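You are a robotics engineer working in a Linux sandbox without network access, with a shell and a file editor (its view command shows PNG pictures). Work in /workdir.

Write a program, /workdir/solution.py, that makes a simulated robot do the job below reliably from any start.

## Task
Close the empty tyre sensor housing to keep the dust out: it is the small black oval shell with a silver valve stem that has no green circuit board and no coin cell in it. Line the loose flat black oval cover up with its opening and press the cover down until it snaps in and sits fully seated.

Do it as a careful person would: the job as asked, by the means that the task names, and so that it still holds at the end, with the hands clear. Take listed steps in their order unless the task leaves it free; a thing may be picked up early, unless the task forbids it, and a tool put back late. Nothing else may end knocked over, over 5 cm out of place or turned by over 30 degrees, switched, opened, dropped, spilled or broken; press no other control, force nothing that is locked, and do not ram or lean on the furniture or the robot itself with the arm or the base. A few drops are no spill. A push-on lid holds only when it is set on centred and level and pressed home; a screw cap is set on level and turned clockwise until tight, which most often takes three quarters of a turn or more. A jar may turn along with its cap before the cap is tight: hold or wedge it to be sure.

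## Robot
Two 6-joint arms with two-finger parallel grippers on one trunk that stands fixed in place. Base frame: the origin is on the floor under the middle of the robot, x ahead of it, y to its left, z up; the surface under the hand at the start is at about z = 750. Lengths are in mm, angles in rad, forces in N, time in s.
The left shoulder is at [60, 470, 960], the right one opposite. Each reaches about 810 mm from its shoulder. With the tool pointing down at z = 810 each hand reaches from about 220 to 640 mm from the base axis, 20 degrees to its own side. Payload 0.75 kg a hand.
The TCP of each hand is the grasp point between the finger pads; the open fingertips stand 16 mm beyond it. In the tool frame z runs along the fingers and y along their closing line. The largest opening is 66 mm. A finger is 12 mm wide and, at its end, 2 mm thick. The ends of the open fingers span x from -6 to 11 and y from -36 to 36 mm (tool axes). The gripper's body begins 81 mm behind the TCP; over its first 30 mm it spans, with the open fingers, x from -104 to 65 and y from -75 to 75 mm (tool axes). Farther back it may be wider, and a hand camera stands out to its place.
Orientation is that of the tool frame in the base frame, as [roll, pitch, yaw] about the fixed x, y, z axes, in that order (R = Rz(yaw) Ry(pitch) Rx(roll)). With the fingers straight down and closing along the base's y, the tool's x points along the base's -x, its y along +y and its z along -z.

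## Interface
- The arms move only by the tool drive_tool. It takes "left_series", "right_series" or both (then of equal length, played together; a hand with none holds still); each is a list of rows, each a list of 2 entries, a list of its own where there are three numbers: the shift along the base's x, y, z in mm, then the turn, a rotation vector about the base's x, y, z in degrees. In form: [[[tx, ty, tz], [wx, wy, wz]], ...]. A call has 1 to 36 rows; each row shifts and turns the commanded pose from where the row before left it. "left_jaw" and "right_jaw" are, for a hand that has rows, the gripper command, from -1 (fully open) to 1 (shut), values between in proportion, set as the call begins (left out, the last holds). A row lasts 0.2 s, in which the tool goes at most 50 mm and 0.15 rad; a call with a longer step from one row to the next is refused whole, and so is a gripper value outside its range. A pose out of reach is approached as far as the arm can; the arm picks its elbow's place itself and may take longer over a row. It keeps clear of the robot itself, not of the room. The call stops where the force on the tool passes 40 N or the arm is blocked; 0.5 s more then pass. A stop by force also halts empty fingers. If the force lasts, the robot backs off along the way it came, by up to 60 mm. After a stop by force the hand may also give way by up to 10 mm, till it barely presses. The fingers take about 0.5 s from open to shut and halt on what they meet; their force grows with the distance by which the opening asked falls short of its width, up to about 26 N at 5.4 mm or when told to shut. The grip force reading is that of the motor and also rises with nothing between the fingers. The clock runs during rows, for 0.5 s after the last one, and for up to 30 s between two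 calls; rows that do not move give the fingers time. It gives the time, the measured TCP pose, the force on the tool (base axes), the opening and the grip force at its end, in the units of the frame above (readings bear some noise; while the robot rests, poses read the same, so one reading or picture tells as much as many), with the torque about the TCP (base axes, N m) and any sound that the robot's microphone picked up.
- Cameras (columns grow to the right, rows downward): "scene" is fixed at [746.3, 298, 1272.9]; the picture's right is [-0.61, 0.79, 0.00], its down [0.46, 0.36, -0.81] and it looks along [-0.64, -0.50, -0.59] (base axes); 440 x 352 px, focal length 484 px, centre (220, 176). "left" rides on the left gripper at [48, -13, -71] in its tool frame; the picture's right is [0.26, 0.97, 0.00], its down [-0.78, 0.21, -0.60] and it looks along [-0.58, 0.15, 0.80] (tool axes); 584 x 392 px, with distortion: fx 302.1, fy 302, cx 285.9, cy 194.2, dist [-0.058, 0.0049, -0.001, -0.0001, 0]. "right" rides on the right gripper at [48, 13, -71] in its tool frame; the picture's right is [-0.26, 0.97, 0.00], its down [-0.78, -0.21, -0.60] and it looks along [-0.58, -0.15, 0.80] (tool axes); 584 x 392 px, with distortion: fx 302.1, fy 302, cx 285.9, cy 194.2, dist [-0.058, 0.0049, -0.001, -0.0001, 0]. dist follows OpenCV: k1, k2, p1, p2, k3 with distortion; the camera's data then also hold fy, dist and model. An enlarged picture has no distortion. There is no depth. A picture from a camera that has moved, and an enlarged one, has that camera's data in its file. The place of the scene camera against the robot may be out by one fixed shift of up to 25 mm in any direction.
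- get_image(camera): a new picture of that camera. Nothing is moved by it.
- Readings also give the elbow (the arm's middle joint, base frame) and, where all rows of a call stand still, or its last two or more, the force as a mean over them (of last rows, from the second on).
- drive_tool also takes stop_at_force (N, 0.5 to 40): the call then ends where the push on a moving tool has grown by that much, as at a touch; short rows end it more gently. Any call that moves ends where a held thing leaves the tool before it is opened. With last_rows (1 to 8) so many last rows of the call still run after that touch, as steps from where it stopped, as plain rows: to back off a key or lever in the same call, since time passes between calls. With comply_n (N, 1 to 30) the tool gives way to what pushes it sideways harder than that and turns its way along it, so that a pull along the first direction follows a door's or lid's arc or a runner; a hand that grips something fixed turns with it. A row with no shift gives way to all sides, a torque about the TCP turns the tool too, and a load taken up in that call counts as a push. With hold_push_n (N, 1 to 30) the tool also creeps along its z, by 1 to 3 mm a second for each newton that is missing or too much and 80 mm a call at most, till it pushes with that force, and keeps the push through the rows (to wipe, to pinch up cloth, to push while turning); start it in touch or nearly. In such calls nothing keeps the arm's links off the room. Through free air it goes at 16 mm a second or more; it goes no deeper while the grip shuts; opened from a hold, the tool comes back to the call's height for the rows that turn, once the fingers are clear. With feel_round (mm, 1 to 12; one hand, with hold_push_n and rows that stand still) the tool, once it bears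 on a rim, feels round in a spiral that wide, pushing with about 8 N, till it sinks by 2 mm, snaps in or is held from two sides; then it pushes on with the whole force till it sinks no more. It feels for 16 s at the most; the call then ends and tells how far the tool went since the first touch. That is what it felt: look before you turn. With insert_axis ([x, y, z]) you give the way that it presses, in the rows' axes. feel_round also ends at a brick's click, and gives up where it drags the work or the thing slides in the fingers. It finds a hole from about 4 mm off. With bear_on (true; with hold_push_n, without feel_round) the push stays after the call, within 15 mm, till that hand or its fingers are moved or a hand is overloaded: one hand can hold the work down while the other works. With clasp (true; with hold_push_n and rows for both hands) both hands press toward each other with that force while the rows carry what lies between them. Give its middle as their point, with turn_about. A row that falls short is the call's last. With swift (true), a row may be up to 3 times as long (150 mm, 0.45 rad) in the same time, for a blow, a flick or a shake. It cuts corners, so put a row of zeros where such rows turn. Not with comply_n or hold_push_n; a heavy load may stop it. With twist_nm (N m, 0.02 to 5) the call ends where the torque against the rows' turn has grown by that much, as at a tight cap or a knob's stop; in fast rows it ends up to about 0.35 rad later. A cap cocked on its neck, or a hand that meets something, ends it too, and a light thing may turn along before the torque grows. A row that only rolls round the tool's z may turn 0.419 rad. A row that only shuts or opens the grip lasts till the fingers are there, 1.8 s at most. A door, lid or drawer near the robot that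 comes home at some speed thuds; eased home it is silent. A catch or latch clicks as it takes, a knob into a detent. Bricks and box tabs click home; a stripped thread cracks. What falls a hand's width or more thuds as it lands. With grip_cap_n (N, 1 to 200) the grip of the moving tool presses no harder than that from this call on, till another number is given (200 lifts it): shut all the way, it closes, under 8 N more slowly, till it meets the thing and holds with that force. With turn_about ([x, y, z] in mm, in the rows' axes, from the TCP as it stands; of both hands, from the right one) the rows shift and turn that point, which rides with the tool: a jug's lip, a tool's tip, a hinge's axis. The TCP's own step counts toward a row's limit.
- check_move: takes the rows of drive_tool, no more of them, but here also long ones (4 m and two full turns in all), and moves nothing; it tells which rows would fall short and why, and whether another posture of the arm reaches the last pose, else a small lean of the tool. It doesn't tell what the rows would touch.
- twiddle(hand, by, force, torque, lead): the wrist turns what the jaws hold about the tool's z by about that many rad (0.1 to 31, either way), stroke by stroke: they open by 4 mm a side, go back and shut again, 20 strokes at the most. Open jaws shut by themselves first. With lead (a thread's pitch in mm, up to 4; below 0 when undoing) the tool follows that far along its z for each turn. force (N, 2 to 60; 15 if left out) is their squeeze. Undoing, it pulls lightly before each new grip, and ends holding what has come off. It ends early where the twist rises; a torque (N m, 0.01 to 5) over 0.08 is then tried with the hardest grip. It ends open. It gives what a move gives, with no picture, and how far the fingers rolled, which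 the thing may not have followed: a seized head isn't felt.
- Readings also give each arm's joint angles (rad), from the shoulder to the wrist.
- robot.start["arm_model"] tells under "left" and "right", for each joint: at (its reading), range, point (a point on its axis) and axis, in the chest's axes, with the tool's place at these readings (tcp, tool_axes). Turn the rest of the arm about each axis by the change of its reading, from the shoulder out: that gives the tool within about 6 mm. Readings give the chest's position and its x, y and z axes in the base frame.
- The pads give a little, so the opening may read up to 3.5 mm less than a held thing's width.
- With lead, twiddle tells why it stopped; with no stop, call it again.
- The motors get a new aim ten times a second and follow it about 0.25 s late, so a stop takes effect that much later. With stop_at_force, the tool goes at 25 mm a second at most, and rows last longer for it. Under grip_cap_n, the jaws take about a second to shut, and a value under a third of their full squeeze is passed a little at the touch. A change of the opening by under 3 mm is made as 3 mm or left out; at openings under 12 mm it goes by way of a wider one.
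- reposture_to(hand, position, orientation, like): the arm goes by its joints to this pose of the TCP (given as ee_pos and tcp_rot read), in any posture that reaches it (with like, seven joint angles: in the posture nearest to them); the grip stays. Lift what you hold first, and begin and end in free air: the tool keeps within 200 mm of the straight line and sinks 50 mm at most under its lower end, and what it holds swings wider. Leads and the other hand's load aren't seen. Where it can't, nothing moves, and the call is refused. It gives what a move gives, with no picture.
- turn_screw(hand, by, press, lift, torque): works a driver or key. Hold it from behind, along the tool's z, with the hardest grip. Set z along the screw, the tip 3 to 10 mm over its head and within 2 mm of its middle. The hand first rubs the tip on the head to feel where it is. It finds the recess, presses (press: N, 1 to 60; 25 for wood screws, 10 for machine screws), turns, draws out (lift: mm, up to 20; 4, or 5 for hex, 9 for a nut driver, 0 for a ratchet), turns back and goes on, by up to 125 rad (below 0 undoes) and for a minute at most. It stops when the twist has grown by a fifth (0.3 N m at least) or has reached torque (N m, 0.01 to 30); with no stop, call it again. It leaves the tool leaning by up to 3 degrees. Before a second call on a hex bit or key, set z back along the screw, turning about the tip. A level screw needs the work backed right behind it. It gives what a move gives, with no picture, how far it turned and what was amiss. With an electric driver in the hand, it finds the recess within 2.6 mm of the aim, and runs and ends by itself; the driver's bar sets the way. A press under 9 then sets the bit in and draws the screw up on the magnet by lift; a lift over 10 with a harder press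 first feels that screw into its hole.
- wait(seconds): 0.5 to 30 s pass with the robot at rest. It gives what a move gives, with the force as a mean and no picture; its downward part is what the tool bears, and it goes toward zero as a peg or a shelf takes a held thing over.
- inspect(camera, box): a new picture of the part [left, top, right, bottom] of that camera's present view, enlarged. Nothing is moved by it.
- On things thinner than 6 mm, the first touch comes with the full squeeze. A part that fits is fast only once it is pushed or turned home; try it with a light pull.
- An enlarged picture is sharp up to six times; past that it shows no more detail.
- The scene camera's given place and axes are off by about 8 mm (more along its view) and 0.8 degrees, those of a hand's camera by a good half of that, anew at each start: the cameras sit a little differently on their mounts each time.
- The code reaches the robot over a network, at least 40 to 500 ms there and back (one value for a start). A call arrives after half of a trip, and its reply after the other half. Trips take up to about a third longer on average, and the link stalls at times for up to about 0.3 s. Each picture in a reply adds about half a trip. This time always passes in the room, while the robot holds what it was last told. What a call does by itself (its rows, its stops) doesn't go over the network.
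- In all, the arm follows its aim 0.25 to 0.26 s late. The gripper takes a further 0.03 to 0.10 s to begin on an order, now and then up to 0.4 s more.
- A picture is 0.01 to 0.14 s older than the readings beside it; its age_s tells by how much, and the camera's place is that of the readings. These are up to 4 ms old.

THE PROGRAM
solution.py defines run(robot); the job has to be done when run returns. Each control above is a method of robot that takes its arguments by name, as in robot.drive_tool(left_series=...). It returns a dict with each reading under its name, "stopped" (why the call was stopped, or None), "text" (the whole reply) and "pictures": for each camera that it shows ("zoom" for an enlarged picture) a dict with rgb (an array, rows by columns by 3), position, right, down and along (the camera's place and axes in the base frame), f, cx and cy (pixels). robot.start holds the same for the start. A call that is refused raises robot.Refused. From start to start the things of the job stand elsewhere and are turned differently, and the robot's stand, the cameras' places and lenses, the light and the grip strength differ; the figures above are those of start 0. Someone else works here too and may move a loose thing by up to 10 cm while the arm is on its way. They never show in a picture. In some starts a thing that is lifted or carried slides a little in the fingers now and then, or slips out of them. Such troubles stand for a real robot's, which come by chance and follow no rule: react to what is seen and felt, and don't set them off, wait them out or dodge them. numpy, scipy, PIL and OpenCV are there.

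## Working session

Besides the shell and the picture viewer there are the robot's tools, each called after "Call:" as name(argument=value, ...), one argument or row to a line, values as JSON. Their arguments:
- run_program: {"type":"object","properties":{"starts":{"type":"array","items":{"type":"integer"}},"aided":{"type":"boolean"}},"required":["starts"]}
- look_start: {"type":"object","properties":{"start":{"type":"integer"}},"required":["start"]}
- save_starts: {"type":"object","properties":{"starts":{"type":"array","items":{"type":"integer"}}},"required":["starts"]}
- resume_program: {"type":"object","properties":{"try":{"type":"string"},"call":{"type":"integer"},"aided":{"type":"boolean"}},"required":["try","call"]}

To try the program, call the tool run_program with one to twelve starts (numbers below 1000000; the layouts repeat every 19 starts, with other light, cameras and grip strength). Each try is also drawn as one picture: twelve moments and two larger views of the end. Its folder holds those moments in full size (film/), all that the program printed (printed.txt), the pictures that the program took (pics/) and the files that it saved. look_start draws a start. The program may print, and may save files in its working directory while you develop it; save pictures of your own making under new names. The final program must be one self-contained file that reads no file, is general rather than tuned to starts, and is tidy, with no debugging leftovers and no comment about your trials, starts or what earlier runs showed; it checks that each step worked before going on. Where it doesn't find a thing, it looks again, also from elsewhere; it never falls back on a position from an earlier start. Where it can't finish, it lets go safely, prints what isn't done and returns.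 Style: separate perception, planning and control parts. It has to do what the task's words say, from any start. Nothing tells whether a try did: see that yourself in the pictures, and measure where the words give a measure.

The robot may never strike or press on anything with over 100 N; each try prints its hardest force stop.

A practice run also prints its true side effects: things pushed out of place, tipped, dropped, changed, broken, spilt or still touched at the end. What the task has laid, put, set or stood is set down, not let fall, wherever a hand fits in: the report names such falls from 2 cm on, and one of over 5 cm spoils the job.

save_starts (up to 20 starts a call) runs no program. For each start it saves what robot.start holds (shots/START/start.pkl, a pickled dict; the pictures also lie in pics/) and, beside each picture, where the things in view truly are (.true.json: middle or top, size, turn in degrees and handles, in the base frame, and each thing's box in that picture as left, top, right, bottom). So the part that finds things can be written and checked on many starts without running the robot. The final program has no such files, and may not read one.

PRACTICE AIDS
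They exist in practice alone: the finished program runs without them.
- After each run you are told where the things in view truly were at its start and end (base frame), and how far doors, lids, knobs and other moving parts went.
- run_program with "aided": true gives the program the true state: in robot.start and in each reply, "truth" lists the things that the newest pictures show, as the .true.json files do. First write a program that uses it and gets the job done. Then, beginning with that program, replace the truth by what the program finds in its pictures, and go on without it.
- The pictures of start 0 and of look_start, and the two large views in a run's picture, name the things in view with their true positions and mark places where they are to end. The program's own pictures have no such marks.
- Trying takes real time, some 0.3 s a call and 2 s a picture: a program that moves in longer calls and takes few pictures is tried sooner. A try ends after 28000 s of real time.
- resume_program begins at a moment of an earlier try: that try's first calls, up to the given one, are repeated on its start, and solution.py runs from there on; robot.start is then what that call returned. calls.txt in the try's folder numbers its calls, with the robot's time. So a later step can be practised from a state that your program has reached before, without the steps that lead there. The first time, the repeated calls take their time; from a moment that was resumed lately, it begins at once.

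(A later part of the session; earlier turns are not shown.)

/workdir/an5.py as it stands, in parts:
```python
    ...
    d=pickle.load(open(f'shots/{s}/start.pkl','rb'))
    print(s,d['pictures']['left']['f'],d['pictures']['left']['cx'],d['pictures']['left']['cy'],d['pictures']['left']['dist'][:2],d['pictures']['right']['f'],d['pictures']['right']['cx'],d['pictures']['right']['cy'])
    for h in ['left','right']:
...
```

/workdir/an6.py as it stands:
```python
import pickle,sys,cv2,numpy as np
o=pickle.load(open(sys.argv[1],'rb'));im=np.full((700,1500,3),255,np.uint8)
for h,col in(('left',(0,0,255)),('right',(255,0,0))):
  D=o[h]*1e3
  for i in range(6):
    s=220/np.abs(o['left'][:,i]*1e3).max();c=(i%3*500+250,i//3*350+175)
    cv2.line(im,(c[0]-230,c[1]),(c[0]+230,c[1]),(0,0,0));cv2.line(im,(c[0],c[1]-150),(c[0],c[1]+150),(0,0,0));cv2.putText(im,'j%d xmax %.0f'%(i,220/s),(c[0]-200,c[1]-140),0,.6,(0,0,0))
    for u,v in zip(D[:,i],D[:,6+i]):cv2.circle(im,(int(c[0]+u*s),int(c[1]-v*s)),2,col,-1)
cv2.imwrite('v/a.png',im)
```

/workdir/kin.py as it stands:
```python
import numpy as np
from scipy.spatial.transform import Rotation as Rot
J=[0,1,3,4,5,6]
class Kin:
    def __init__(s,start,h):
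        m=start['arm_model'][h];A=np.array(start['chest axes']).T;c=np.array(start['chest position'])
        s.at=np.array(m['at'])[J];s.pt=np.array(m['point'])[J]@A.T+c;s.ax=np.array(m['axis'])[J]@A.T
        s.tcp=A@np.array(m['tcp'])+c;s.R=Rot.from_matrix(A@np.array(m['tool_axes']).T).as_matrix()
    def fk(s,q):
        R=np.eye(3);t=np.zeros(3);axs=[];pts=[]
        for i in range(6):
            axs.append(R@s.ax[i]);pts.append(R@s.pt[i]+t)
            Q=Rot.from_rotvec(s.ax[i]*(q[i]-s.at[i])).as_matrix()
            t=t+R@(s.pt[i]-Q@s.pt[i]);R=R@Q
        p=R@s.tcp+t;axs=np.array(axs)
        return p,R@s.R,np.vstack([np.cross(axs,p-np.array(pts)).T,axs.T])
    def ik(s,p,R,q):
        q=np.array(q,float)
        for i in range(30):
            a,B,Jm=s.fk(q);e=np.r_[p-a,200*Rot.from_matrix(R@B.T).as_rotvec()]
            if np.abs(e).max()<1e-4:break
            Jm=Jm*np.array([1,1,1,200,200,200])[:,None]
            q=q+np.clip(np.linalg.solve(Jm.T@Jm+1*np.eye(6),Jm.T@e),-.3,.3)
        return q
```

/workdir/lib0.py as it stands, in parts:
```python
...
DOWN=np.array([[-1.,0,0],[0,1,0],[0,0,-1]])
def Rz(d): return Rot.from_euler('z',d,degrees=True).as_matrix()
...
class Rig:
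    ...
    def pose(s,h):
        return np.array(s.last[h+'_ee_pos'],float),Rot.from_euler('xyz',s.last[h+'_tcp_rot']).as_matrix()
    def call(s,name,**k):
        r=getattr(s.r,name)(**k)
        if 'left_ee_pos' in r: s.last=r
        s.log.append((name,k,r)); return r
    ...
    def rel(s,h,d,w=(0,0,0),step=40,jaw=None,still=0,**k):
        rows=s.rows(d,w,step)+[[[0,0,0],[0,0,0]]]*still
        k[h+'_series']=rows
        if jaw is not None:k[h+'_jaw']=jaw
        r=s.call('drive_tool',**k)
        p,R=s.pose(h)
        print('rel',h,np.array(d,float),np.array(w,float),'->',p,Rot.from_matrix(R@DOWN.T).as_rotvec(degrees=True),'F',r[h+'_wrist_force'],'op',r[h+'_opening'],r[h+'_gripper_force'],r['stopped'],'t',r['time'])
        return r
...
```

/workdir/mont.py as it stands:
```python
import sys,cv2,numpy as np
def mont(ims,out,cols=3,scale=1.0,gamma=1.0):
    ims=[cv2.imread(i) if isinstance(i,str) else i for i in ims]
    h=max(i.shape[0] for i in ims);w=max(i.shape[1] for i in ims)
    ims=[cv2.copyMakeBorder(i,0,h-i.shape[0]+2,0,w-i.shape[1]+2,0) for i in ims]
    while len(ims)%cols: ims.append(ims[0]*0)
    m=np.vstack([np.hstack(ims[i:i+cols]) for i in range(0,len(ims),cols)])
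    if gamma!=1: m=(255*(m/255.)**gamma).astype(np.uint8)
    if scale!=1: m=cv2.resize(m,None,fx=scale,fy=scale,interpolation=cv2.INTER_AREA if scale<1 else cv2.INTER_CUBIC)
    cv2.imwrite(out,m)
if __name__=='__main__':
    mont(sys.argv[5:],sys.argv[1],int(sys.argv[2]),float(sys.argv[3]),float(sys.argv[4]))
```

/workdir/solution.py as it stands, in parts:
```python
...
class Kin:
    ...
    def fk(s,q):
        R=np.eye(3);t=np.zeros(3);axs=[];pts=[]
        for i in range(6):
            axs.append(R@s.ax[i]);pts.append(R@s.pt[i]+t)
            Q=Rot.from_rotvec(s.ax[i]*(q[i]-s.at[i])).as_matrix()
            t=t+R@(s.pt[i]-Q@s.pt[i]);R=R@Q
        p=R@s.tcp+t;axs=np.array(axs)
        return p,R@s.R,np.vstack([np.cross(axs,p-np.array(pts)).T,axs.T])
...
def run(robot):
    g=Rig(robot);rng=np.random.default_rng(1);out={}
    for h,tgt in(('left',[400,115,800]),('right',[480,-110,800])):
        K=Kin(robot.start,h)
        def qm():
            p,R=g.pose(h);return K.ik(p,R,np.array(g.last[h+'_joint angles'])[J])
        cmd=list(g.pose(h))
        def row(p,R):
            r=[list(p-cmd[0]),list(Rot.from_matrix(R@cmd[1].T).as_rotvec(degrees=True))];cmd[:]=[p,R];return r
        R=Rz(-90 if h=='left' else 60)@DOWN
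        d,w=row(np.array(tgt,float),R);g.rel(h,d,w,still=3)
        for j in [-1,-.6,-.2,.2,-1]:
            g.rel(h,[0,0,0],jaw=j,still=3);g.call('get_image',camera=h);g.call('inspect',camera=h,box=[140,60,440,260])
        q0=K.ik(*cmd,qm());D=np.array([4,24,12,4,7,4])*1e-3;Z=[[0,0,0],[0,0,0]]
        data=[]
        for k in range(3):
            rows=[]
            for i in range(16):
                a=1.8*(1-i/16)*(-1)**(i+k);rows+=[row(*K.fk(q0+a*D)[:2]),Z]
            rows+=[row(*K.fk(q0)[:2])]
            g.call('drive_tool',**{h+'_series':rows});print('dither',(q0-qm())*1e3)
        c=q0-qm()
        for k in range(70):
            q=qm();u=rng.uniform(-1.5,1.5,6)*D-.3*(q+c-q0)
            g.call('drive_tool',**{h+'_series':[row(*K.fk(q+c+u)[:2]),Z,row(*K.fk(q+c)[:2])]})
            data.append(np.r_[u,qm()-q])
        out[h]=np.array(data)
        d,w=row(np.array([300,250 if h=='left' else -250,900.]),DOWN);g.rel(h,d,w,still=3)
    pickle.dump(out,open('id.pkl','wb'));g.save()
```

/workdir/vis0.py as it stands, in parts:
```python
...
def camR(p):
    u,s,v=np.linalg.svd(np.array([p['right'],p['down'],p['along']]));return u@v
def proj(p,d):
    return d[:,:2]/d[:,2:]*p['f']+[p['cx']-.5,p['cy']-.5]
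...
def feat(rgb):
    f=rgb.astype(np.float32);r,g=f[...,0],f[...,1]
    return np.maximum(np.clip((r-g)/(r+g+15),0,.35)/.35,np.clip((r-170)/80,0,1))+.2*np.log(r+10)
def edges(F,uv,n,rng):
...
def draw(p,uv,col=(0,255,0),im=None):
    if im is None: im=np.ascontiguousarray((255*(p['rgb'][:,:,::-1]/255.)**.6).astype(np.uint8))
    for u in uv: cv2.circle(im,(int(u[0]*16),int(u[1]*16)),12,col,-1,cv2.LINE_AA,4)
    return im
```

Call:
run_program(
  starts=[10],
)

```text
start 10: the program crashed; ended at 15 s after 17 calls; force stops 0; side effects: none; picture: runs/006_start10/film.png
truly, at the start (base frame, mm): empty sensor housing middle [334.0, 29.0, 763.0], turned -104.0 degrees; valve nut middle [345.0, 23.0, 764.0], turned to 0.0 degrees (shut 0.0, open 720.0); sensor cover middle [400.0, 100.0, 751.0], turned -90.0 degrees; spares box lid middle [620.0, 176.0, 898.0], turned to -0.0 degrees (shut 0.0, open 150.0); nail brush middle [490.0, 430.0, 767.0], turned -115.0 degrees; spares box middle [622.0, 184.0, 825.0], turned -21.0 degrees; thread spool middle [629.0, 203.0, 774.0], turned -90.0 degrees; old coin cell middle [600.0, -156.0, 753.0], turned -77.0 degrees; zip bag flap middle [626.0, -56.0, 752.0], turned to -0.0 degrees (shut 0.0, open 120.0); sensor board middle [606.0, -181.0, 753.0], turned -77.0 degrees; zip bag middle [637.0, -70.0, 753.0], turned -90.0 degrees; new coin cell middle [649.0, -85.0, 753.0], turned 28.0 degrees; sponge middle [565.0, 570.0, 766.0]; zip bag flap middle [666.0, -157.0, 752.0], turned to -0.0 degrees (shut 0.0, open 120.0); old coin cell middle [696.0, -13.0, 755.0], turned -83.0 degrees; new coin cell middle [684.0, -137.0, 755.0], turned -66.0 degrees
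truly, at the end (base frame, mm): empty sensor housing middle [334.0, 29.0, 763.0], turned -104.0 degrees; sensor cover middle [400.0, 100.0, 751.0], turned -90.0 degrees; valve nut middle [345.0, 23.0, 764.0], turned to 0.0 degrees (shut 0.0, open 720.0); spares box middle [622.0, 184.0, 825.0], turned -21.0 degrees; spares box lid middle [620.0, 176.0, 898.0], turned to -0.0 degrees (shut 0.0, open 150.0); zip bag flap middle [626.0, -56.0, 752.0], turned to -0.0 degrees (shut 0.0, open 120.0); zip bag middle [637.0, -70.0, 753.0], turned -90.0 degrees; new coin cell middle [649.0, -85.0, 753.0], turned 28.0 degrees; old coin cell middle [696.0, -13.0, 755.0], turned -83.0 degrees; sensor board middle [699.0, -38.0, 755.0], turned -83.0 degrees; open tyre sensor middle [716.0, -24.0, 763.0], turned -83.0 degrees; old coin cell middle [600.0, -156.0, 753.0], turned -77.0 degrees; valve nut middle [730.0, -28.0, 765.0], turned to 0.0 degrees (shut 0.0, open 720.0); sensor board middle [606.0, -181.0, 753.0], turned -77.0 degrees; sensor board middle [738.0, -48.0, 753.0], turned -175.0 degrees; new coin cell middle [684.0, -137.0, 755.0], turned -66.0 degrees
truly, parts that move: valve nut turns from 0 (shut) to 720 (open) degrees: 0 at the start, 0 to 0 on the way, 0 at the end; spares box lid turns from 0 (shut) to 150 (open) degrees: -0 at the start, -0 to -0 on the way, -0 at the end; zip bag flap turns from 0 (shut) to 120 (open) degrees: -0 at the start, -0 to -0 on the way, -0 at the end; zip bag flap turns from 0 (shut) to 120 (open) degrees: -0 at the start, -0 to -0 on the way, -0 at the end; valve nut turns from 0 (shut) to 720 (open) degrees: 0 at the start, 0 to 0 on the way, 0 at the end; zip bag flap turns from 0 (shut) to 120 (open) degrees: -0 at the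 start, -0 to -0 on the way, -0 at the end; valve nut turns from 0 (shut) to 720 (open) degrees: 0 at the start, 0 to 0 on the way, 0 at the end
rel left [ -15.9 -189.8 -255.2] [ -0.75  -0.24 -89.97] -> [397.5 121.8 802. ] [ -1.2    0.56 -89.7 ] F [-13.1, 13.9, 1.6] op 66.0 0.1 None t 3.6
rel left [0. 0. 0.] [0. 0. 0.] -> [397.7 121.5 802.2] [ -1.2    0.56 -89.7 ] F [-12.0, 12.6, 1.3] op 66.0 0.1 None t 5.2
rel left [0. 0. 0.] [0. 0. 0.] -> [397.6 120.8 802.3] [ -1.33   0.43 -89.7 ] F [-2.1, 2.2, 4.3] op 53.1 0.0 None t 7.5
rel left [0. 0. 0.] [0. 0. 0.] -> [398.1 120.7 801.9] [ -1.15   0.25 -89.82] F [0.4, 0.1, 3.5] op 39.9 0.1 None t 9.8
rel left [0. 0. 0.] [0. 0. 0.] -> [397.3 121.2 802.1] [ -1.15   0.7  -89.82] F [-12.5, 13.7, 2.9] op 26.1 0.1 None t 12.1
rel left [0. 0. 0.] [0. 0. 0.] -> [398.  120.9 801.9] [ -1.02   0.56 -89.7 ] F [1.3, -0.6, 2.9] op 66.0 0.0 None t 14.4
Traceback (most recent call last):
  File "solution.py", line 87, in run
    g.call('drive_tool',**{h+'_series':rows});print('dither',(q0-qm())*1e3)
    ~~~~~~^^^^^^^^^^^^^^^^^^^^^^^^^^^^^^^^^^^
  File "solution.py", line 14, in call
    r=getattr(s.r,name)(**k)
Refused: row 3 steps farther than a row can; nothing moved
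```

```bash
cd /workdir; grep dither runs/006_start10/printed.txt; python3 an6.py runs/006_start10/id.pkl
```

```text
    g.call('drive_tool',**{h+'_series':rows});print('dither',(q0-qm())*1e3)Traceback (most recent call last):
  File "/workdir/an6.py", line 2, in <module>
    o=pickle.load(open(sys.argv[1],'rb'));im=np.full((700,1500,3),255,np.uint8)
                  ~~~~^^^^^^^^^^^^^^^^^^
FileNotFoundError: [Errno 2] No such file or directory: 'runs/006_start10/id.pkl'
```

View /workdir/v/a.png

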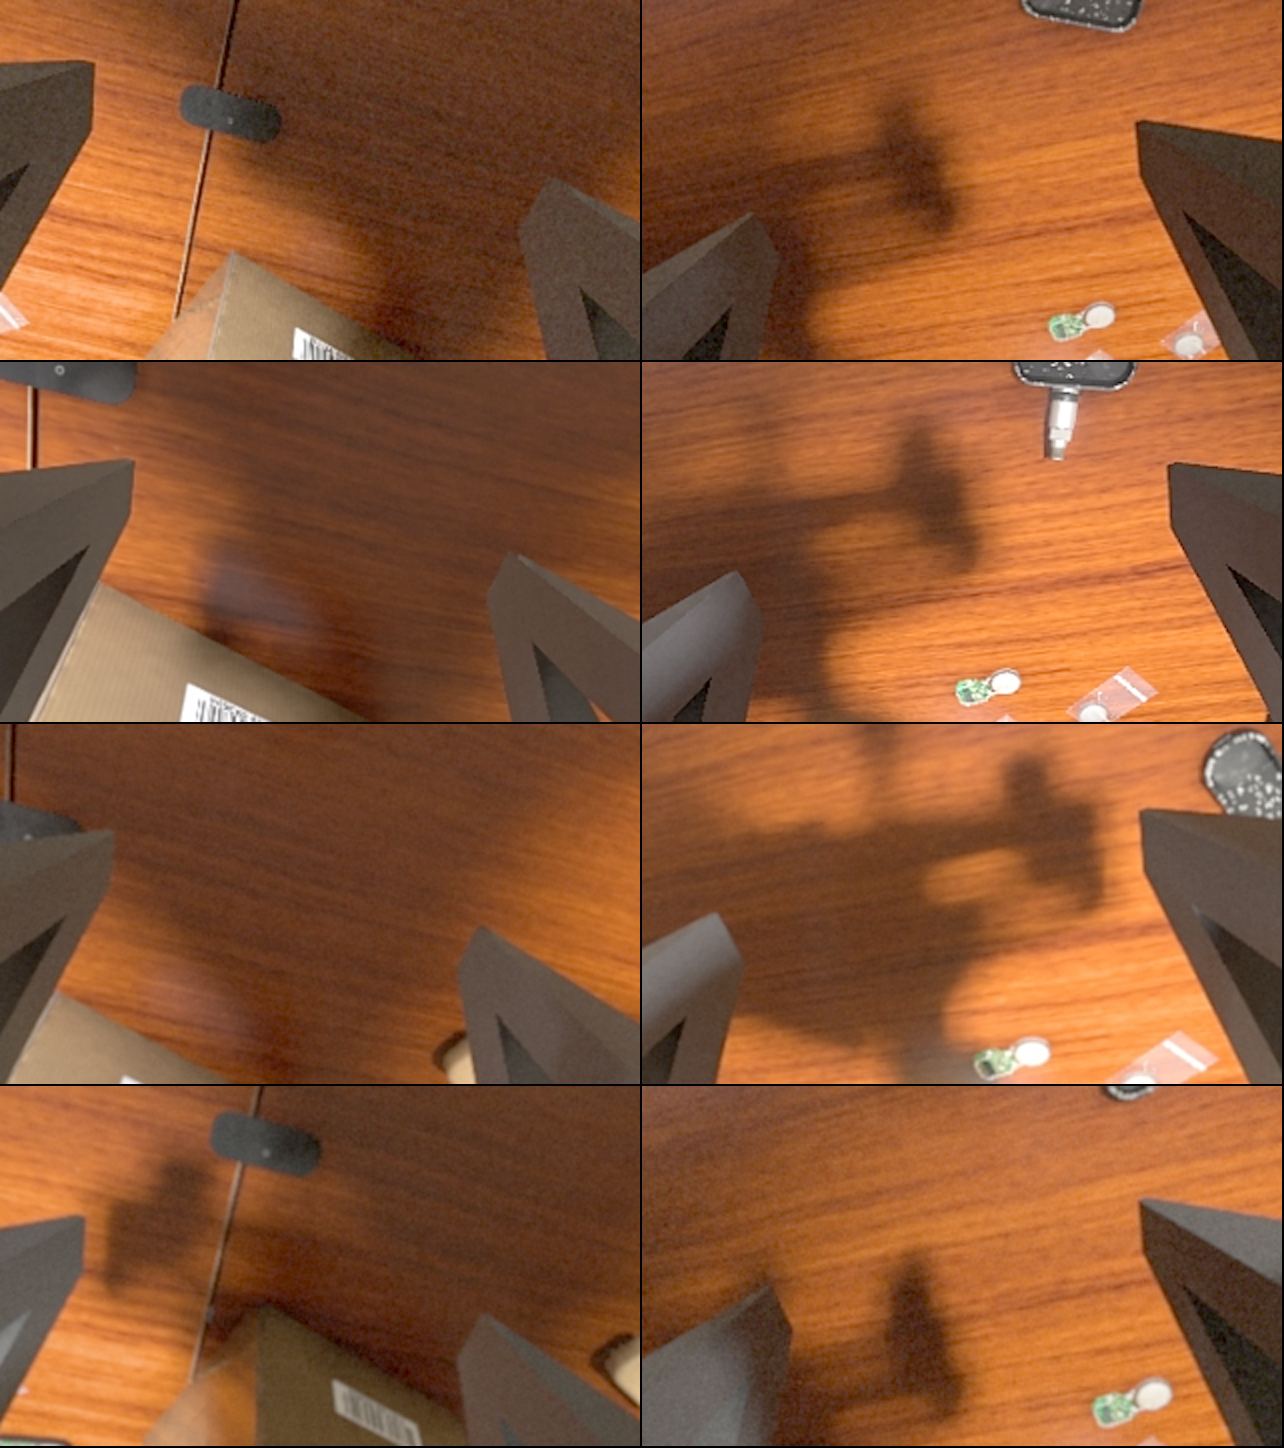

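```bash
cd /workdir; python3 - <<'EOF'
s=open('solution.py').read()
s=s.replace("rows+=[row(*K.fk(q0+a*D)[:2]),Z]","rows+=[row(*K.fk(q0)[:2]),row(*K.fk(q0+a*D)[:2])]")
open('solution.py','w').write(s)
EOF
rm v/a.png
```

```text
(no output)
```

Call:
run_program(
  starts=[10],
  aided=true,
)

```text
start 10: the program ran to its end; ended at 266 s after 180 calls; force stops 0; side effects: none; picture: runs/007_start10/film.png
truly, at the start (base frame, mm): empty sensor housing middle [334.0, 29.0, 763.0], turned -104.0 degrees; valve nut middle [345.0, 23.0, 764.0], turned to 0.0 degrees (shut 0.0, open 720.0); sensor cover middle [400.0, 100.0, 751.0], turned -90.0 degrees; spares box lid middle [620.0, 176.0, 898.0], turned to -0.0 degrees (shut 0.0, open 150.0); nail brush middle [490.0, 430.0, 767.0], turned -115.0 degrees; spares box middle [622.0, 184.0, 825.0], turned -21.0 degrees; thread spool middle [629.0, 203.0, 774.0], turned -90.0 degrees; old coin cell middle [600.0, -156.0, 753.0], turned -77.0 degrees; zip bag flap middle [626.0, -56.0, 752.0], turned to -0.0 degrees (shut 0.0, open 120.0); sensor board middle [606.0, -181.0, 753.0], turned -77.0 degrees; zip bag middle [637.0, -70.0, 753.0], turned -90.0 degrees; new coin cell middle [649.0, -85.0, 753.0], turned 28.0 degrees; sponge middle [565.0, 570.0, 766.0]; zip bag flap middle [666.0, -157.0, 752.0], turned to -0.0 degrees (shut 0.0, open 120.0); old coin cell middle [696.0, -13.0, 755.0], turned -83.0 degrees; new coin cell middle [684.0, -137.0, 755.0], turned -66.0 degrees
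truly, at the end (base frame, mm): empty sensor housing middle [334.0, 29.0, 763.0], turned -104.0 degrees; sensor cover middle [400.0, 100.0, 751.0], turned -90.0 degrees; valve nut middle [345.0, 23.0, 764.0], turned to 0.0 degrees (shut 0.0, open 720.0); spares box middle [622.0, 184.0, 825.0], turned -21.0 degrees; sensor board middle [606.0, -181.0, 753.0], turned -77.0 degrees; old coin cell middle [600.0, -156.0, 753.0], turned -77.0 degrees; zip bag flap middle [666.0, -157.0, 752.0], turned to -0.0 degrees (shut 0.0, open 120.0); zip bag flap middle [626.0, -56.0, 752.0], turned to -0.0 degrees (shut 0.0, open 120.0); zip bag middle [637.0, -70.0, 753.0], turned -90.0 degrees; new coin cell middle [649.0, -85.0, 753.0], turned 28.0 degrees; zip bag middle [675.0, -171.0, 753.0], turned -90.0 degrees; new coin cell middle [688.0, -184.0, 753.0], turned -132.0 degrees; new coin cell middle [684.0, -137.0, 755.0], turned -66.0 degrees; zip bag middle [699.0, -123.0, 755.0], turned -90.0 degrees
truly, parts that move: valve nut turns from 0 (shut) to 720 (open) degrees: 0 at the start, 0 to 0 on the way, 0 at the end; spares box lid turns from 0 (shut) to 150 (open) degrees: -0 at the start, -0 to -0 on the way, -0 at the end; zip bag flap turns from 0 (shut) to 120 (open) degrees: -0 at the start, -0 to -0 on the way, -0 at the end; zip bag flap turns from 0 (shut) to 120 (open) degrees: -0 at the start, -0 to -0 on the way, -0 at the end; valve nut turns from 0 (shut) to 720 (open) degrees: 0 at the start, 0 to 0 on the way, 0 at the end; zip bag flap turns from 0 (shut) to 120 (open) degrees: -0 at the start, -0 to -0 on the way, -0 at the end; valve nut turns from 0 (shut) to 720 (open) degrees: 0 at the start, 0 to 0 on the way, 0 at the end; zip bag flap turns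 from 0 (shut) to 120 (open) degrees: -0 at the start, -0 to -0 on the way, -0 at the end
rel left [ -15.9 -189.8 -255.2] [ -0.75  -0.24 -89.97] -> [397.5 121.8 802. ] [ -1.2    0.56 -89.7 ] F [-13.1, 13.9, 1.6] op 66.0 0.1 None t 3.6
rel left [0. 0. 0.] [0. 0. 0.] -> [397.7 121.5 802.2] [ -1.2    0.56 -89.7 ] F [-12.0, 12.6, 1.3] op 66.0 0.1 None t 5.2
rel left [0. 0. 0.] [0. 0. 0.] -> [397.6 120.8 802.3] [ -1.33   0.43 -89.7 ] F [-2.1, 2.2, 4.3] op 53.1 0.0 None t 7.5
rel left [0. 0. 0.] [0. 0. 0.] -> [398.1 120.7 801.9] [ -1.15   0.25 -89.82] F [0.4, 0.1, 3.5] op 39.9 0.1 None t 9.8
rel left [0. 0. 0.] [0. 0. 0.] -> [397.3 121.2 802.1] [ -1.15   0.7  -89.82] F [-12.5, 13.7, 2.9] op 26.1 0.1 None t 12.1
rel left [0. 0. 0.] [0. 0. 0.] -> [398.  120.9 801.9] [ -1.02   0.56 -89.7 ] F [1.3, -0.6, 2.9] op 66.0 0.0 None t 14.4
dither [  7.45  -5.31 -16.79 -21.59   1.38  16.65]
dither [  8.05  -7.15 -13.69 -20.75  -3.43  16.71]
dither [  6.73  -6.63 -13.03 -22.34   1.04  18.33]
rel left [-99.54 123.75  94.05] [-1.23 -2.24 89.96] -> [299.6 249.3 895.7] [ 0.55 -0.   -0.32] F [10.3, -11.9, -4.6] op 66.0 0.0 None t 133.7
rel right [ 193.6  -70.5 -124.8] [ 0.7   0.06 60.02] -> [ 476.4 -111.1  802.1] [ 1.13  1.   59.9 ] F [-19.1, -15.3, 2.6] op 66.0 0.1 None t 136.8
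rel right [0. 0. 0.] [0. 0. 0.] -> [ 476.7 -110.9  802.2] [ 1.13  1.   59.9 ] F [-16.5, -13.7, 2.8] op 66.0 0.0 None t 138.3
rel right [0. 0. 0.] [0. 0. 0.] -> [ 477.4 -110.8  802.6] [ 1.16  0.94 59.9 ] F [-17.6, -16.1, 2.6] op 53.1 0.1 None t 140.7
rel right [0. 0. 0.] [0. 0. 0.] -> [ 477.4 -110.7  802.3] [ 1.34  0.98 59.9 ] F [-3.1, -2.0, 3.2] op 39.9 0.0 None t 143.0
rel right [0. 0. 0.] [0. 0. 0.] -> [ 477.5 -111.3  802. ] [ 1.34  0.98 59.9 ] F [-7.6, -6.0, 2.2] op 26.1 0.1 None t 145.4
rel right [0. 0. 0.] [0. 0. 0.] -> [ 477.7 -111.3  801.9] [ 1.21  0.97 59.9 ] F [-8.9, -8.5, 2.0] op 66.0 0.0 None t 147.7
dither [  7.26 -19.57   6.34 -24.21 -19.49  13.43]
dither [  5.63 -11.63  10.29 -23.77 -29.21  15.45]
dither [  7.59 -14.53  19.21 -26.53 -30.89  16.29]
rel right [-148.1  -111.19  128.84] [ -0.63  -0.06 -61.77] -> [ 300.3 -249.7  901.2] [0.21 0.4  0.21] F [11.5, 8.8, -3.6] op 66.0 0.1 None t 266.4
```

```bash
cd /workdir; grep dither runs/007_start10/printed.txt; python3 an6.py runs/007_start10/id.pkl
```

```text
dither [  7.45  -5.31 -16.79 -21.59   1.38  16.65]
dither [  8.05  -7.15 -13.69 -20.75  -3.43  16.71]
dither [  6.73  -6.63 -13.03 -22.34   1.04  18.33]
dither [  7.26 -19.57   6.34 -24.21 -19.49  13.43]
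dither [  5.63 -11.63  10.29 -23.77 -29.21  15.45]
dither [  7.59 -14.53  19.21 -26.53 -30.89  16.29]
```

View /workdir/v/a.png

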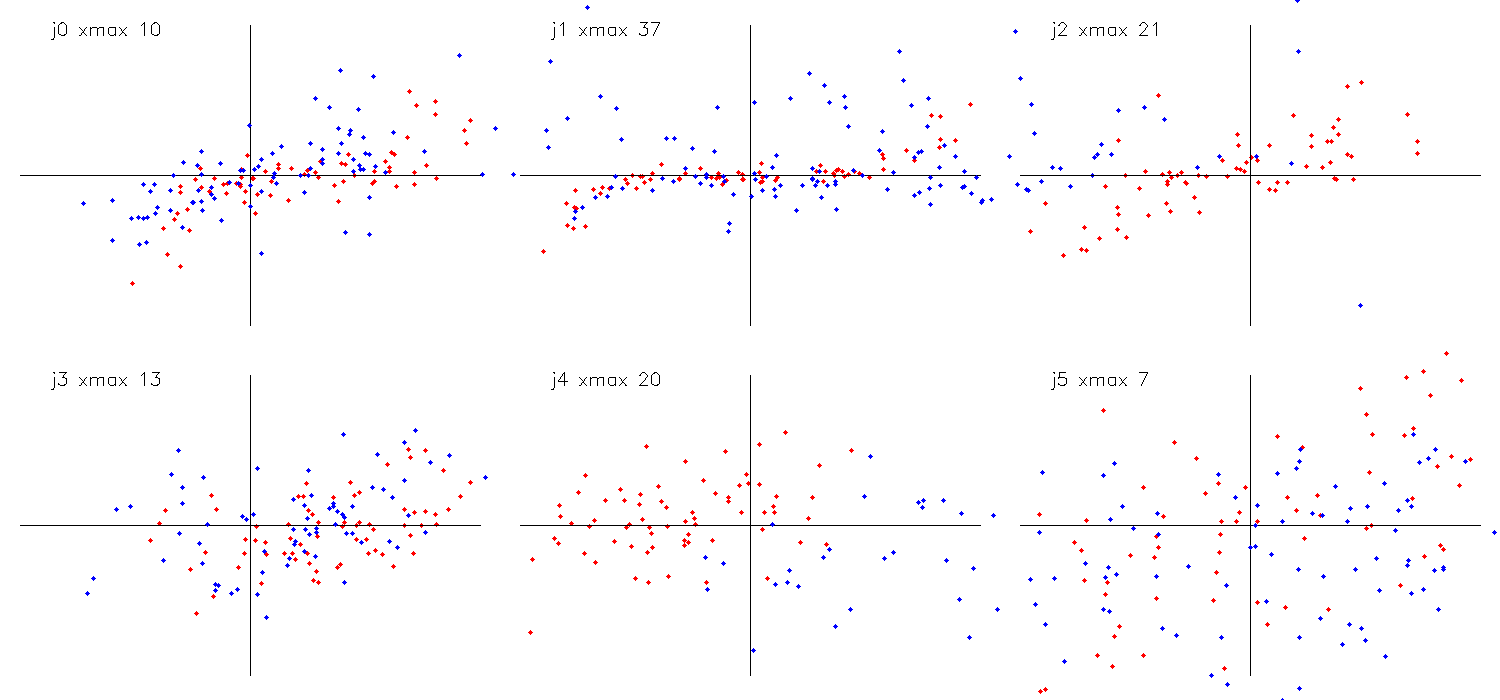

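```bash
cd /workdir; cat lib0.py kin.py > solution.py; cat >> solution.py <<'EOF'
def run(robot):
    g=Rig(robot);rng=np.random.default_rng(1)
    for h,tgt in(('left',[400,115,800]),('right',[480,-110,800])):
        K=Kin(robot.start,h)
        def qm():
            p,R=g.pose(h);return K.ik(p,R,np.array(g.last[h+'_joint angles'])[J])
        cmd=list(g.pose(h))
        print(h,g.last[h+'_ee_pos'],g.last[h+'_tcp_rot'])
        r=g.call('reposture_to',hand=h,position=list(cmd[0]),orientation=g.last[h+'_tcp_rot'],like=g.last[h+'_joint angles'])
        print(r['stopped'],r['time'],g.last[h+'_ee_pos'],g.last[h+'_tcp_rot'])
        def row(p,R):
            r=[list(p-cmd[0]),list(Rot.from_matrix(R@cmd[1].T).as_rotvec(degrees=True))];cmd[:]=[p,R];return r
        R=Rz(-90 if h=='left' else 60)@DOWN
        d,w=row(np.array(tgt,float),R);g.rel(h,d,w,still=3)
        D=np.array([2,17,7,2,3,2])*1e-3;Z=[[0,0,0],[0,0,0]]
        c=np.array([0,-5,0,0,0,0])*1e-3
        W=np.array([10,10,3,150,150,500.])
        for k in range(8):
            pt=np.array(tgt)+rng.uniform(-3,3,3)+[0,0,-2*k];Rt=Rz(rng.uniform(-1,1))@R;hist=[]
            for it in range(10):
                p,Rm=g.pose(h);q=qm();Jm=K.fk(q)[2]
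                e=np.r_[pt-p,Rot.from_matrix(Rt@Rm.T).as_rotvec()]
                hist.append('%.1f/%.1f/%.1f'%(np.hypot(*e[:2]),e[2],np.degrees(e[5])))
                act=np.ones(6,bool)
                for j in (1,2,0,None):
                    A=Jm*W[:,None]*act;dq=np.linalg.solve(A.T@A+np.eye(6)*100**2,A.T@(W*e))
                    if j is not None and abs(dq[j])<[.3e-3,1e-3,.8e-3][j]:act[j]=False
                dq*=.8
                ff=D*np.clip(dq/np.array([.3,.3,.3,1,1,1])*1e3,-1,1)
                g.call('drive_tool',**{h+'_series':[row(*K.fk(q+c+dq+ff)[:2]),Z]})
                c+=np.clip(.7*(dq-(qm()-q)),-.01,.01)
            print(' '.join(hist),c*1e3)
        d,w=row(np.array([300,250 if h=='left' else -250,900.]),DOWN);g.rel(h,d,w,still=3)
EOF
```

```text
(no output)
```

Call:
run_program(
  starts=[10],
  aided=true,
)

```text
start 10: the program ran to its end; ended at 194 s after 166 calls; force stops 0; side effects: none; picture: runs/008_start10/film.png
truly, at the start (base frame, mm): empty sensor housing middle [334.0, 29.0, 763.0], turned -104.0 degrees; valve nut middle [345.0, 23.0, 764.0], turned to 0.0 degrees (shut 0.0, open 720.0); sensor cover middle [400.0, 100.0, 751.0], turned -90.0 degrees; spares box lid middle [620.0, 176.0, 898.0], turned to -0.0 degrees (shut 0.0, open 150.0); nail brush middle [490.0, 430.0, 767.0], turned -115.0 degrees; spares box middle [622.0, 184.0, 825.0], turned -21.0 degrees; thread spool middle [629.0, 203.0, 774.0], turned -90.0 degrees; old coin cell middle [600.0, -156.0, 753.0], turned -77.0 degrees; zip bag flap middle [626.0, -56.0, 752.0], turned to -0.0 degrees (shut 0.0, open 120.0); sensor board middle [606.0, -181.0, 753.0], turned -77.0 degrees; zip bag middle [637.0, -70.0, 753.0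], turned -90.0 degrees; new coin cell middle [649.0, -85.0, 753.0], turned 28.0 degrees; sponge middle [565.0, 570.0, 766.0]; zip bag flap middle [666.0, -157.0, 752.0], turned to -0.0 degrees (shut 0.0, open 120.0); old coin cell middle [696.0, -13.0, 755.0], turned -83.0 degrees; new coin cell middle [684.0, -137.0, 755.0], turned -66.0 degrees
truly, at the end (base frame, mm): empty sensor housing middle [334.0, 29.0, 763.0], turned -104.0 degrees; sensor cover middle [400.0, 100.0, 751.0], turned -90.0 degrees; valve nut middle [345.0, 23.0, 764.0], turned to 0.0 degrees (shut 0.0, open 720.0); nail brush middle [490.0, 430.0, 767.0], turned -115.0 degrees; spares box lid middle [620.0, 176.0, 898.0], turned to -0.0 degrees (shut 0.0, open 150.0); spares box middle [622.0, 184.0, 825.0], turned -21.0 degrees; sensor board middle [606.0, -181.0, 753.0], turned -77.0 degrees; old coin cell middle [600.0, -156.0, 753.0], turned -77.0 degrees; thread spool middle [629.0, 203.0, 774.0], turned -90.0 degrees; zip bag flap middle [666.0, -157.0, 752.0], turned to -0.0 degrees (shut 0.0, open 120.0); zip bag flap middle [626.0, -56.0, 752.0], turned to -0.0 degrees (shut 0.0, open 120.0); zip bag middle [637.0, -70.0, 753.0], turned -90.0 degrees; new coin cell middle [649.0, -85.0, 753.0], turned 28.0 degrees; zip bag middle [675.0, -171.0, 753.0], turned -90.0 degrees; new coin cell middle [688.0, -184.0, 753.0], turned -132.0 degrees; new coin cell middle [684.0, -137.0, 755.0], turned -66.0 degrees
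truly, parts that move: valve nut turns from 0 (shut) to 720 (open) degrees: 0 at the start, 0 to 0 on the way, 0 at the end; spares box lid turns from 0 (shut) to 150 (open) degrees: -0 at the start, -0 to -0 on the way, -0 at the end; zip bag flap turns from 0 (shut) to 120 (open) degrees: -0 at the start, -0 to -0 on the way, -0 at the end; zip bag flap turns from 0 (shut) to 120 (open) degrees: -0 at the start, -0 to -0 on the way, -0 at the end; valve nut turns from 0 (shut) to 720 (open) degrees: 0 at the start, 0 to 0 on the way, 0 at the end; zip bag flap turns from 0 (shut) to 120 (open) degrees: -0 at the start, -0 to -0 on the way, -0 at the end; valve nut turns from 0 (shut) to 720 (open) degrees: 0 at the start, 0 to 0 on the way, 0 at the end; zip bag flap turns from 0 (shut) to 120 (open) degrees: -0 at the start, -0 to -0 on the way, -0 at the end
  1.01 -22.82  -7.22  -1.08   3.88   4.46]
3.5/-0.8/1.7 2.3/0.1/0.4 0.7/0.3/0.1 0.7/-1.1/-0.1 0.7/0.3/-0.0 0.7/1.8/-0.0 0.4/1.5/-0.0 0.2/1.2/-0.0 0.2/0.9/-0.0 0.2/0.7/0.1 [  1.1  -32.31  -3.06  -0.65   0.47   4.12]
2.8/-1.3/-1.3 1.3/-1.1/-0.6 1.0/1.5/0.2 1.6/0.2/-0.1 0.2/0.0/-0.1 0.8/-0.3/-0.1 0.7/-0.5/-0.1 1.1/-0.6/-0.1 0.7/0.5/-0.1 0.4/-0.7/0.2 [  1.43 -29.72  -6.48  -0.28   6.39   1.29]
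7.2/-2.6/-0.4 0.5/-0.6/-0.1 0.4/-0.6/-0.1 0.7/0.4/0.1 0.2/0.9/0.1 0.2/-0.3/0.0 0.4/0.2/0.0 0.3/-0.0/0.0 0.1/-0.3/0.0 0.3/0.5/0.0 [  0.15 -32.87  -2.8   -2.62  -4.1    5.89]
rel left [-103.48  138.52   88.89] [-0.11  3.21 90.63] -> [298.  250.6 888. ] [ 0.78  0.91 -0.38] F [11.1, -10.3, -4.8] op 66.0 0.0 None t 97.5
right [286.4, -39.8, 924.1] [-3.129, -0.005, -3.141]
None 98.5 [286.2, -39.8, 921.9] [-3.124, -0.009, 3.142]
rel right [ 193.6  -70.2 -124.1] [ 0.8   0.12 59.96] -> [ 475.5 -114.8  792.1] [-0.39  1.23 59.79] F [-18.7, -15.5, 2.2] op 66.0 0.0 None t 101.4
8.3/8.6/1.0 6.4/8.0/0.2 3.4/5.9/0.0 1.6/4.3/0.0 0.3/1.6/0.0 0.9/-0.5/0.1 2.1/1.6/0.1 0.8/1.5/0.0 0.5/1.2/0.0 1.2/-0.2/0.1 [  0.58 -18.11 -14.8   -0.62   2.68  -1.77]
3.4/-3.7/-1.6 1.3/-2.2/-0.6 0.4/-0.4/-0.4 0.6/-0.0/-0.1 0.5/-0.0/-0.1 0.4/-0.1/-0.1 0.4/1.3/0.4 0.5/1.4/0.1 0.5/0.8/0.0 0.3/0.5/-0.1 [ -0.69 -23.21  -9.32   1.44  -0.46   0.32]
4.4/-0.9/0.3 0.7/-0.5/0.4 0.6/-0.2/0.1 0.7/-0.2/0.0 0.8/-0.2/-0.1 0.6/0.3/0.0 0.1/0.5/0.0 0.1/0.2/0.0 0.9/1.6/0.0 0.1/-0.4/0.0 [ -0.78 -23.18 -11.12   0.89   5.3   -2.37]
2.1/-2.4/0.9 0.1/-0.4/0.1 0.9/1.5/0.2 0.4/-0.0/0.0 0.8/-0.2/-0.1 1.1/0.3/0.0 0.6/-0.2/-0.1 0.6/-0.4/-0.0 0.4/-0.3/-0.0 1.0/0.4/0.1 [ -0.04 -24.32  -5.03   0.85   1.6   -0.95]
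6.4/-3.4/0.1 1.4/1.1/-0.0 0.4/1.1/-0.0 0.4/0.5/-0.0 0.6/1.3/-0.0 0.5/1.0/-0.0 0.1/0.6/-0.0 1.1/1.1/-0.0 0.1/0.2/-0.0 0.4/-0.2/-0.0 [  0.01 -28.8  -10.85   0.71   3.4    2.64]
0.5/-5.2/-1.5 0.1/-3.7/-0.3 0.4/-2.8/-0.3 0.8/-0.4/0.1 1.0/0.0/0.1 0.7/-0.3/0.2 0.4/0.9/0.2 0.4/-0.3/-0.2 0.7/0.1/0.1 1.3/-0.2/0.2 [ -0.06 -23.84 -10.07  -0.78   4.04  -3.03]
2.5/1.9/1.1 1.8/1.4/0.2 0.9/0.9/0.2 0.7/0.7/0.2 1.0/-1.0/0.0 1.4/-2.4/-0.5 0.9/-0.4/-0.0 1.2/1.6/0.0 1.9/-1.3/-0.0 1.1/1.1/-0.1 [  0.11 -24.35 -10.25  -0.95   0.7    0.55]
5.4/-2.7/0.5 0.5/1.5/0.1 0.6/2.3/0.1 0.2/1.9/0.1 0.2/0.9/-0.0 0.1/-0.1/-0.0 0.1/-0.3/-0.0 0.9/0.5/-0.1 0.5/0.3/-0.1 0.3/-0.0/-0.0 [  0.91 -33.26  -7.15  -1.42   1.42   1.09]
rel right [-185.33 -141.85   85.04] [ -0.46   2.88 -60.21] -> [ 299.7 -251.6  889.3] [-0.9   1.09  0.33] F [11.2, 9.0, -4.3] op 66.0 0.1 None t 193.5
```

```bash
cd /workdir; head -11 runs/008_start10/printed.txt
```

```text
left [415.9, 304.8, 1055.2] [3.136, -0.011, -3.142]
None 0.9 [416.0, 304.7, 1054.4] [3.135, -0.012, -3.141]
rel left [ -15.9 -189.8 -255.2] [ -0.75  -0.24 -89.97] -> [396.  122.  794.4] [  0.24   1.47 -89.58] F [-12.3, 13.5, 4.4] op 66.0 0.0 None t 4.6
5.9/3.5/0.5 4.0/3.1/0.4 1.4/2.9/0.1 1.3/2.7/0.1 1.3/2.4/0.0 0.7/0.7/0.0 0.3/0.4/-0.4 0.4/0.3/-0.2 1.1/0.2/-0.0 1.9/0.2/0.1 [ -2.91 -14.88 -11.1    0.79   7.    -2.78]
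3.8/3.8/-0.9 2.7/-0.3/-0.2 0.5/-0.3/-0.2 0.1/0.2/0.0 0.5/0.3/0.2 1.8/-1.6/0.0 1.0/0.9/0.0 0.7/0.9/-0.2 0.0/0.2/-0.2 0.1/0.1/0.2 [ -0.46 -18.51  -2.23  -1.45  -2.47   1.33]
3.6/-2.2/0.3 2.0/1.5/0.3 0.4/0.9/-0.3 0.3/0.4/0.2 0.1/-0.3/-0.1 1.0/0.3/-0.1 0.5/0.6/-0.1 0.5/0.5/-0.1 0.2/0.2/-0.0 0.4/-0.2/-0.0 [ -0.6  -23.14  -2.9    1.53  -2.22   1.51]
3.9/-5.0/0.4 1.7/0.5/0.1 0.7/2.2/-0.1 0.8/2.4/-0.1 0.8/1.9/-0.1 0.9/0.7/-0.1 1.2/0.3/0.1 0.8/0.0/0.0 0.8/-0.5/0.0 0.6/-1.3/0.0 [ -1.13 -28.83  -5.34   4.22   2.36  -1.86]
3.0/-3.9/-0.3 1.4/-3.3/-0.3 1.2/-2.8/0.0 0.9/1.0/0.0 0.4/0.6/0.0 0.3/0.3/0.0 0.7/0.2/0.1 0.4/-0.1/-0.1 0.4/-0.4/-0.1 0.2/-0.6/-0.1 [  1.01 -22.82  -7.22  -1.08   3.88   4.46]
3.5/-0.8/1.7 2.3/0.1/0.4 0.7/0.3/0.1 0.7/-1.1/-0.1 0.7/0.3/-0.0 0.7/1.8/-0.0 0.4/1.5/-0.0 0.2/1.2/-0.0 0.2/0.9/-0.0 0.2/0.7/0.1 [  1.1  -32.31  -3.06  -0.65   0.47   4.12]
2.8/-1.3/-1.3 1.3/-1.1/-0.6 1.0/1.5/0.2 1.6/0.2/-0.1 0.2/0.0/-0.1 0.8/-0.3/-0.1 0.7/-0.5/-0.1 1.1/-0.6/-0.1 0.7/0.5/-0.1 0.4/-0.7/0.2 [  1.43 -29.72  -6.48  -0.28   6.39   1.29]
7.2/-2.6/-0.4 0.5/-0.6/-0.1 0.4/-0.6/-0.1 0.7/0.4/0.1 0.2/0.9/0.1 0.2/-0.3/0.0 0.4/0.2/0.0 0.3/-0.0/0.0 0.1/-0.3/0.0 0.3/0.5/0.0 [  0.15 -32.87  -2.8   -2.62  -4.1    5.89]
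```

```bash
cd /workdir; cat > calf.py <<'EOF'
import pickle
from vis0 import *
from mont import mont
from scipy.optimize import least_squares
np.set_printoptions(precision=3,suppress=True,linewidth=170)
L=pickle.load(open('runs/007_start10/log.pkl','rb'));D=[]
for n,k,r in L:
    if n=='drive_tool':last=r
    if n=='inspect':
        h=k['camera'];p=r['pictures']['zoom'];R=Rot.from_euler('xyz',last[h+'_tcp_rot']).as_matrix()
        if last[h+'_opening']>30:D.append((h,p,camR(p)@R,last[h+'_opening']))
def segs(m,op):
    o=[]
    for s in(1,-1):
        A=np.array([m[0],op/2,16]);B=np.array([-m[0],op/2,16]);A2=A+[m[1],m[2],0]
        o+=[np.array(x)*[1,s,1] for x in([A,B],[B,B+np.array([m[3],m[4],-1])*22],[A2,A2+np.array([m[5],m[6],-1])*22])]
    return np.array(o)
m0=np.array([5,0,1.5,-.15,0,.15,.6]);x=np.r_[m0,48,-13,-71.5,48,13,-71.5]
def cam(x,h):return x[7:10] if h=='left' else x[10:13]
def pts(x,h,p,C,op):
    S=segs(x,op);f=np.linspace(.12,.92,14)[None,:,None];P=(S[:,:1]*(1-f)+S[:,1:]*f).reshape(-1,3)
    uv=proj(p,(P-cam(x,h))@C.T);e=uv.reshape(6,14,2);e=e[:,-1]-e[:,0];n=np.c_[e[:,1],-e[:,0]]/np.linalg.norm(e,axis=1)[:,None]
    n*=np.array([-1,-1,1,1,1,-1])[:,None]
    return uv,np.repeat(n,14,0)
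import sys
out=[]
for it,rng in enumerate([25,20,15,10,6,4,3,3]):
    ob=[]
    for h,p,C,op in D:
        uv,n=pts(x,h,p,C,op);d,w=edges(feat(p['rgb']),uv,n,rng);ob.append((uv+d[:,None]*n,n,w>0))
    def res(x): return np.r_[np.concatenate([((pts(x,*d)[0]-e)*n).sum(1)[k] for d,(e,n,k) in zip(D,ob)]),(x[:7]-m0)*[.1,3,.1,1,1,1,1]]
    x=least_squares(res,x,loss='cauchy',f_scale=rng/5).x
print(x,np.median(np.abs(res(x))))
for d,(e,n,k) in zip(D,ob):
    uv,n=pts(x,*d);out.append(draw(d[1],uv+n*6,(0,0,255),draw(d[1],uv)))
mont([out[i] for i in(0,1,2,4,5,6)],'v/a.png',3)
EOF
python3 calf.py
```

```text
[  5.179   0.      1.812  -0.383   0.109   0.211   0.395  39.849 -14.286 -68.855  38.211   9.383 -68.347] 0.26583028604286696
```

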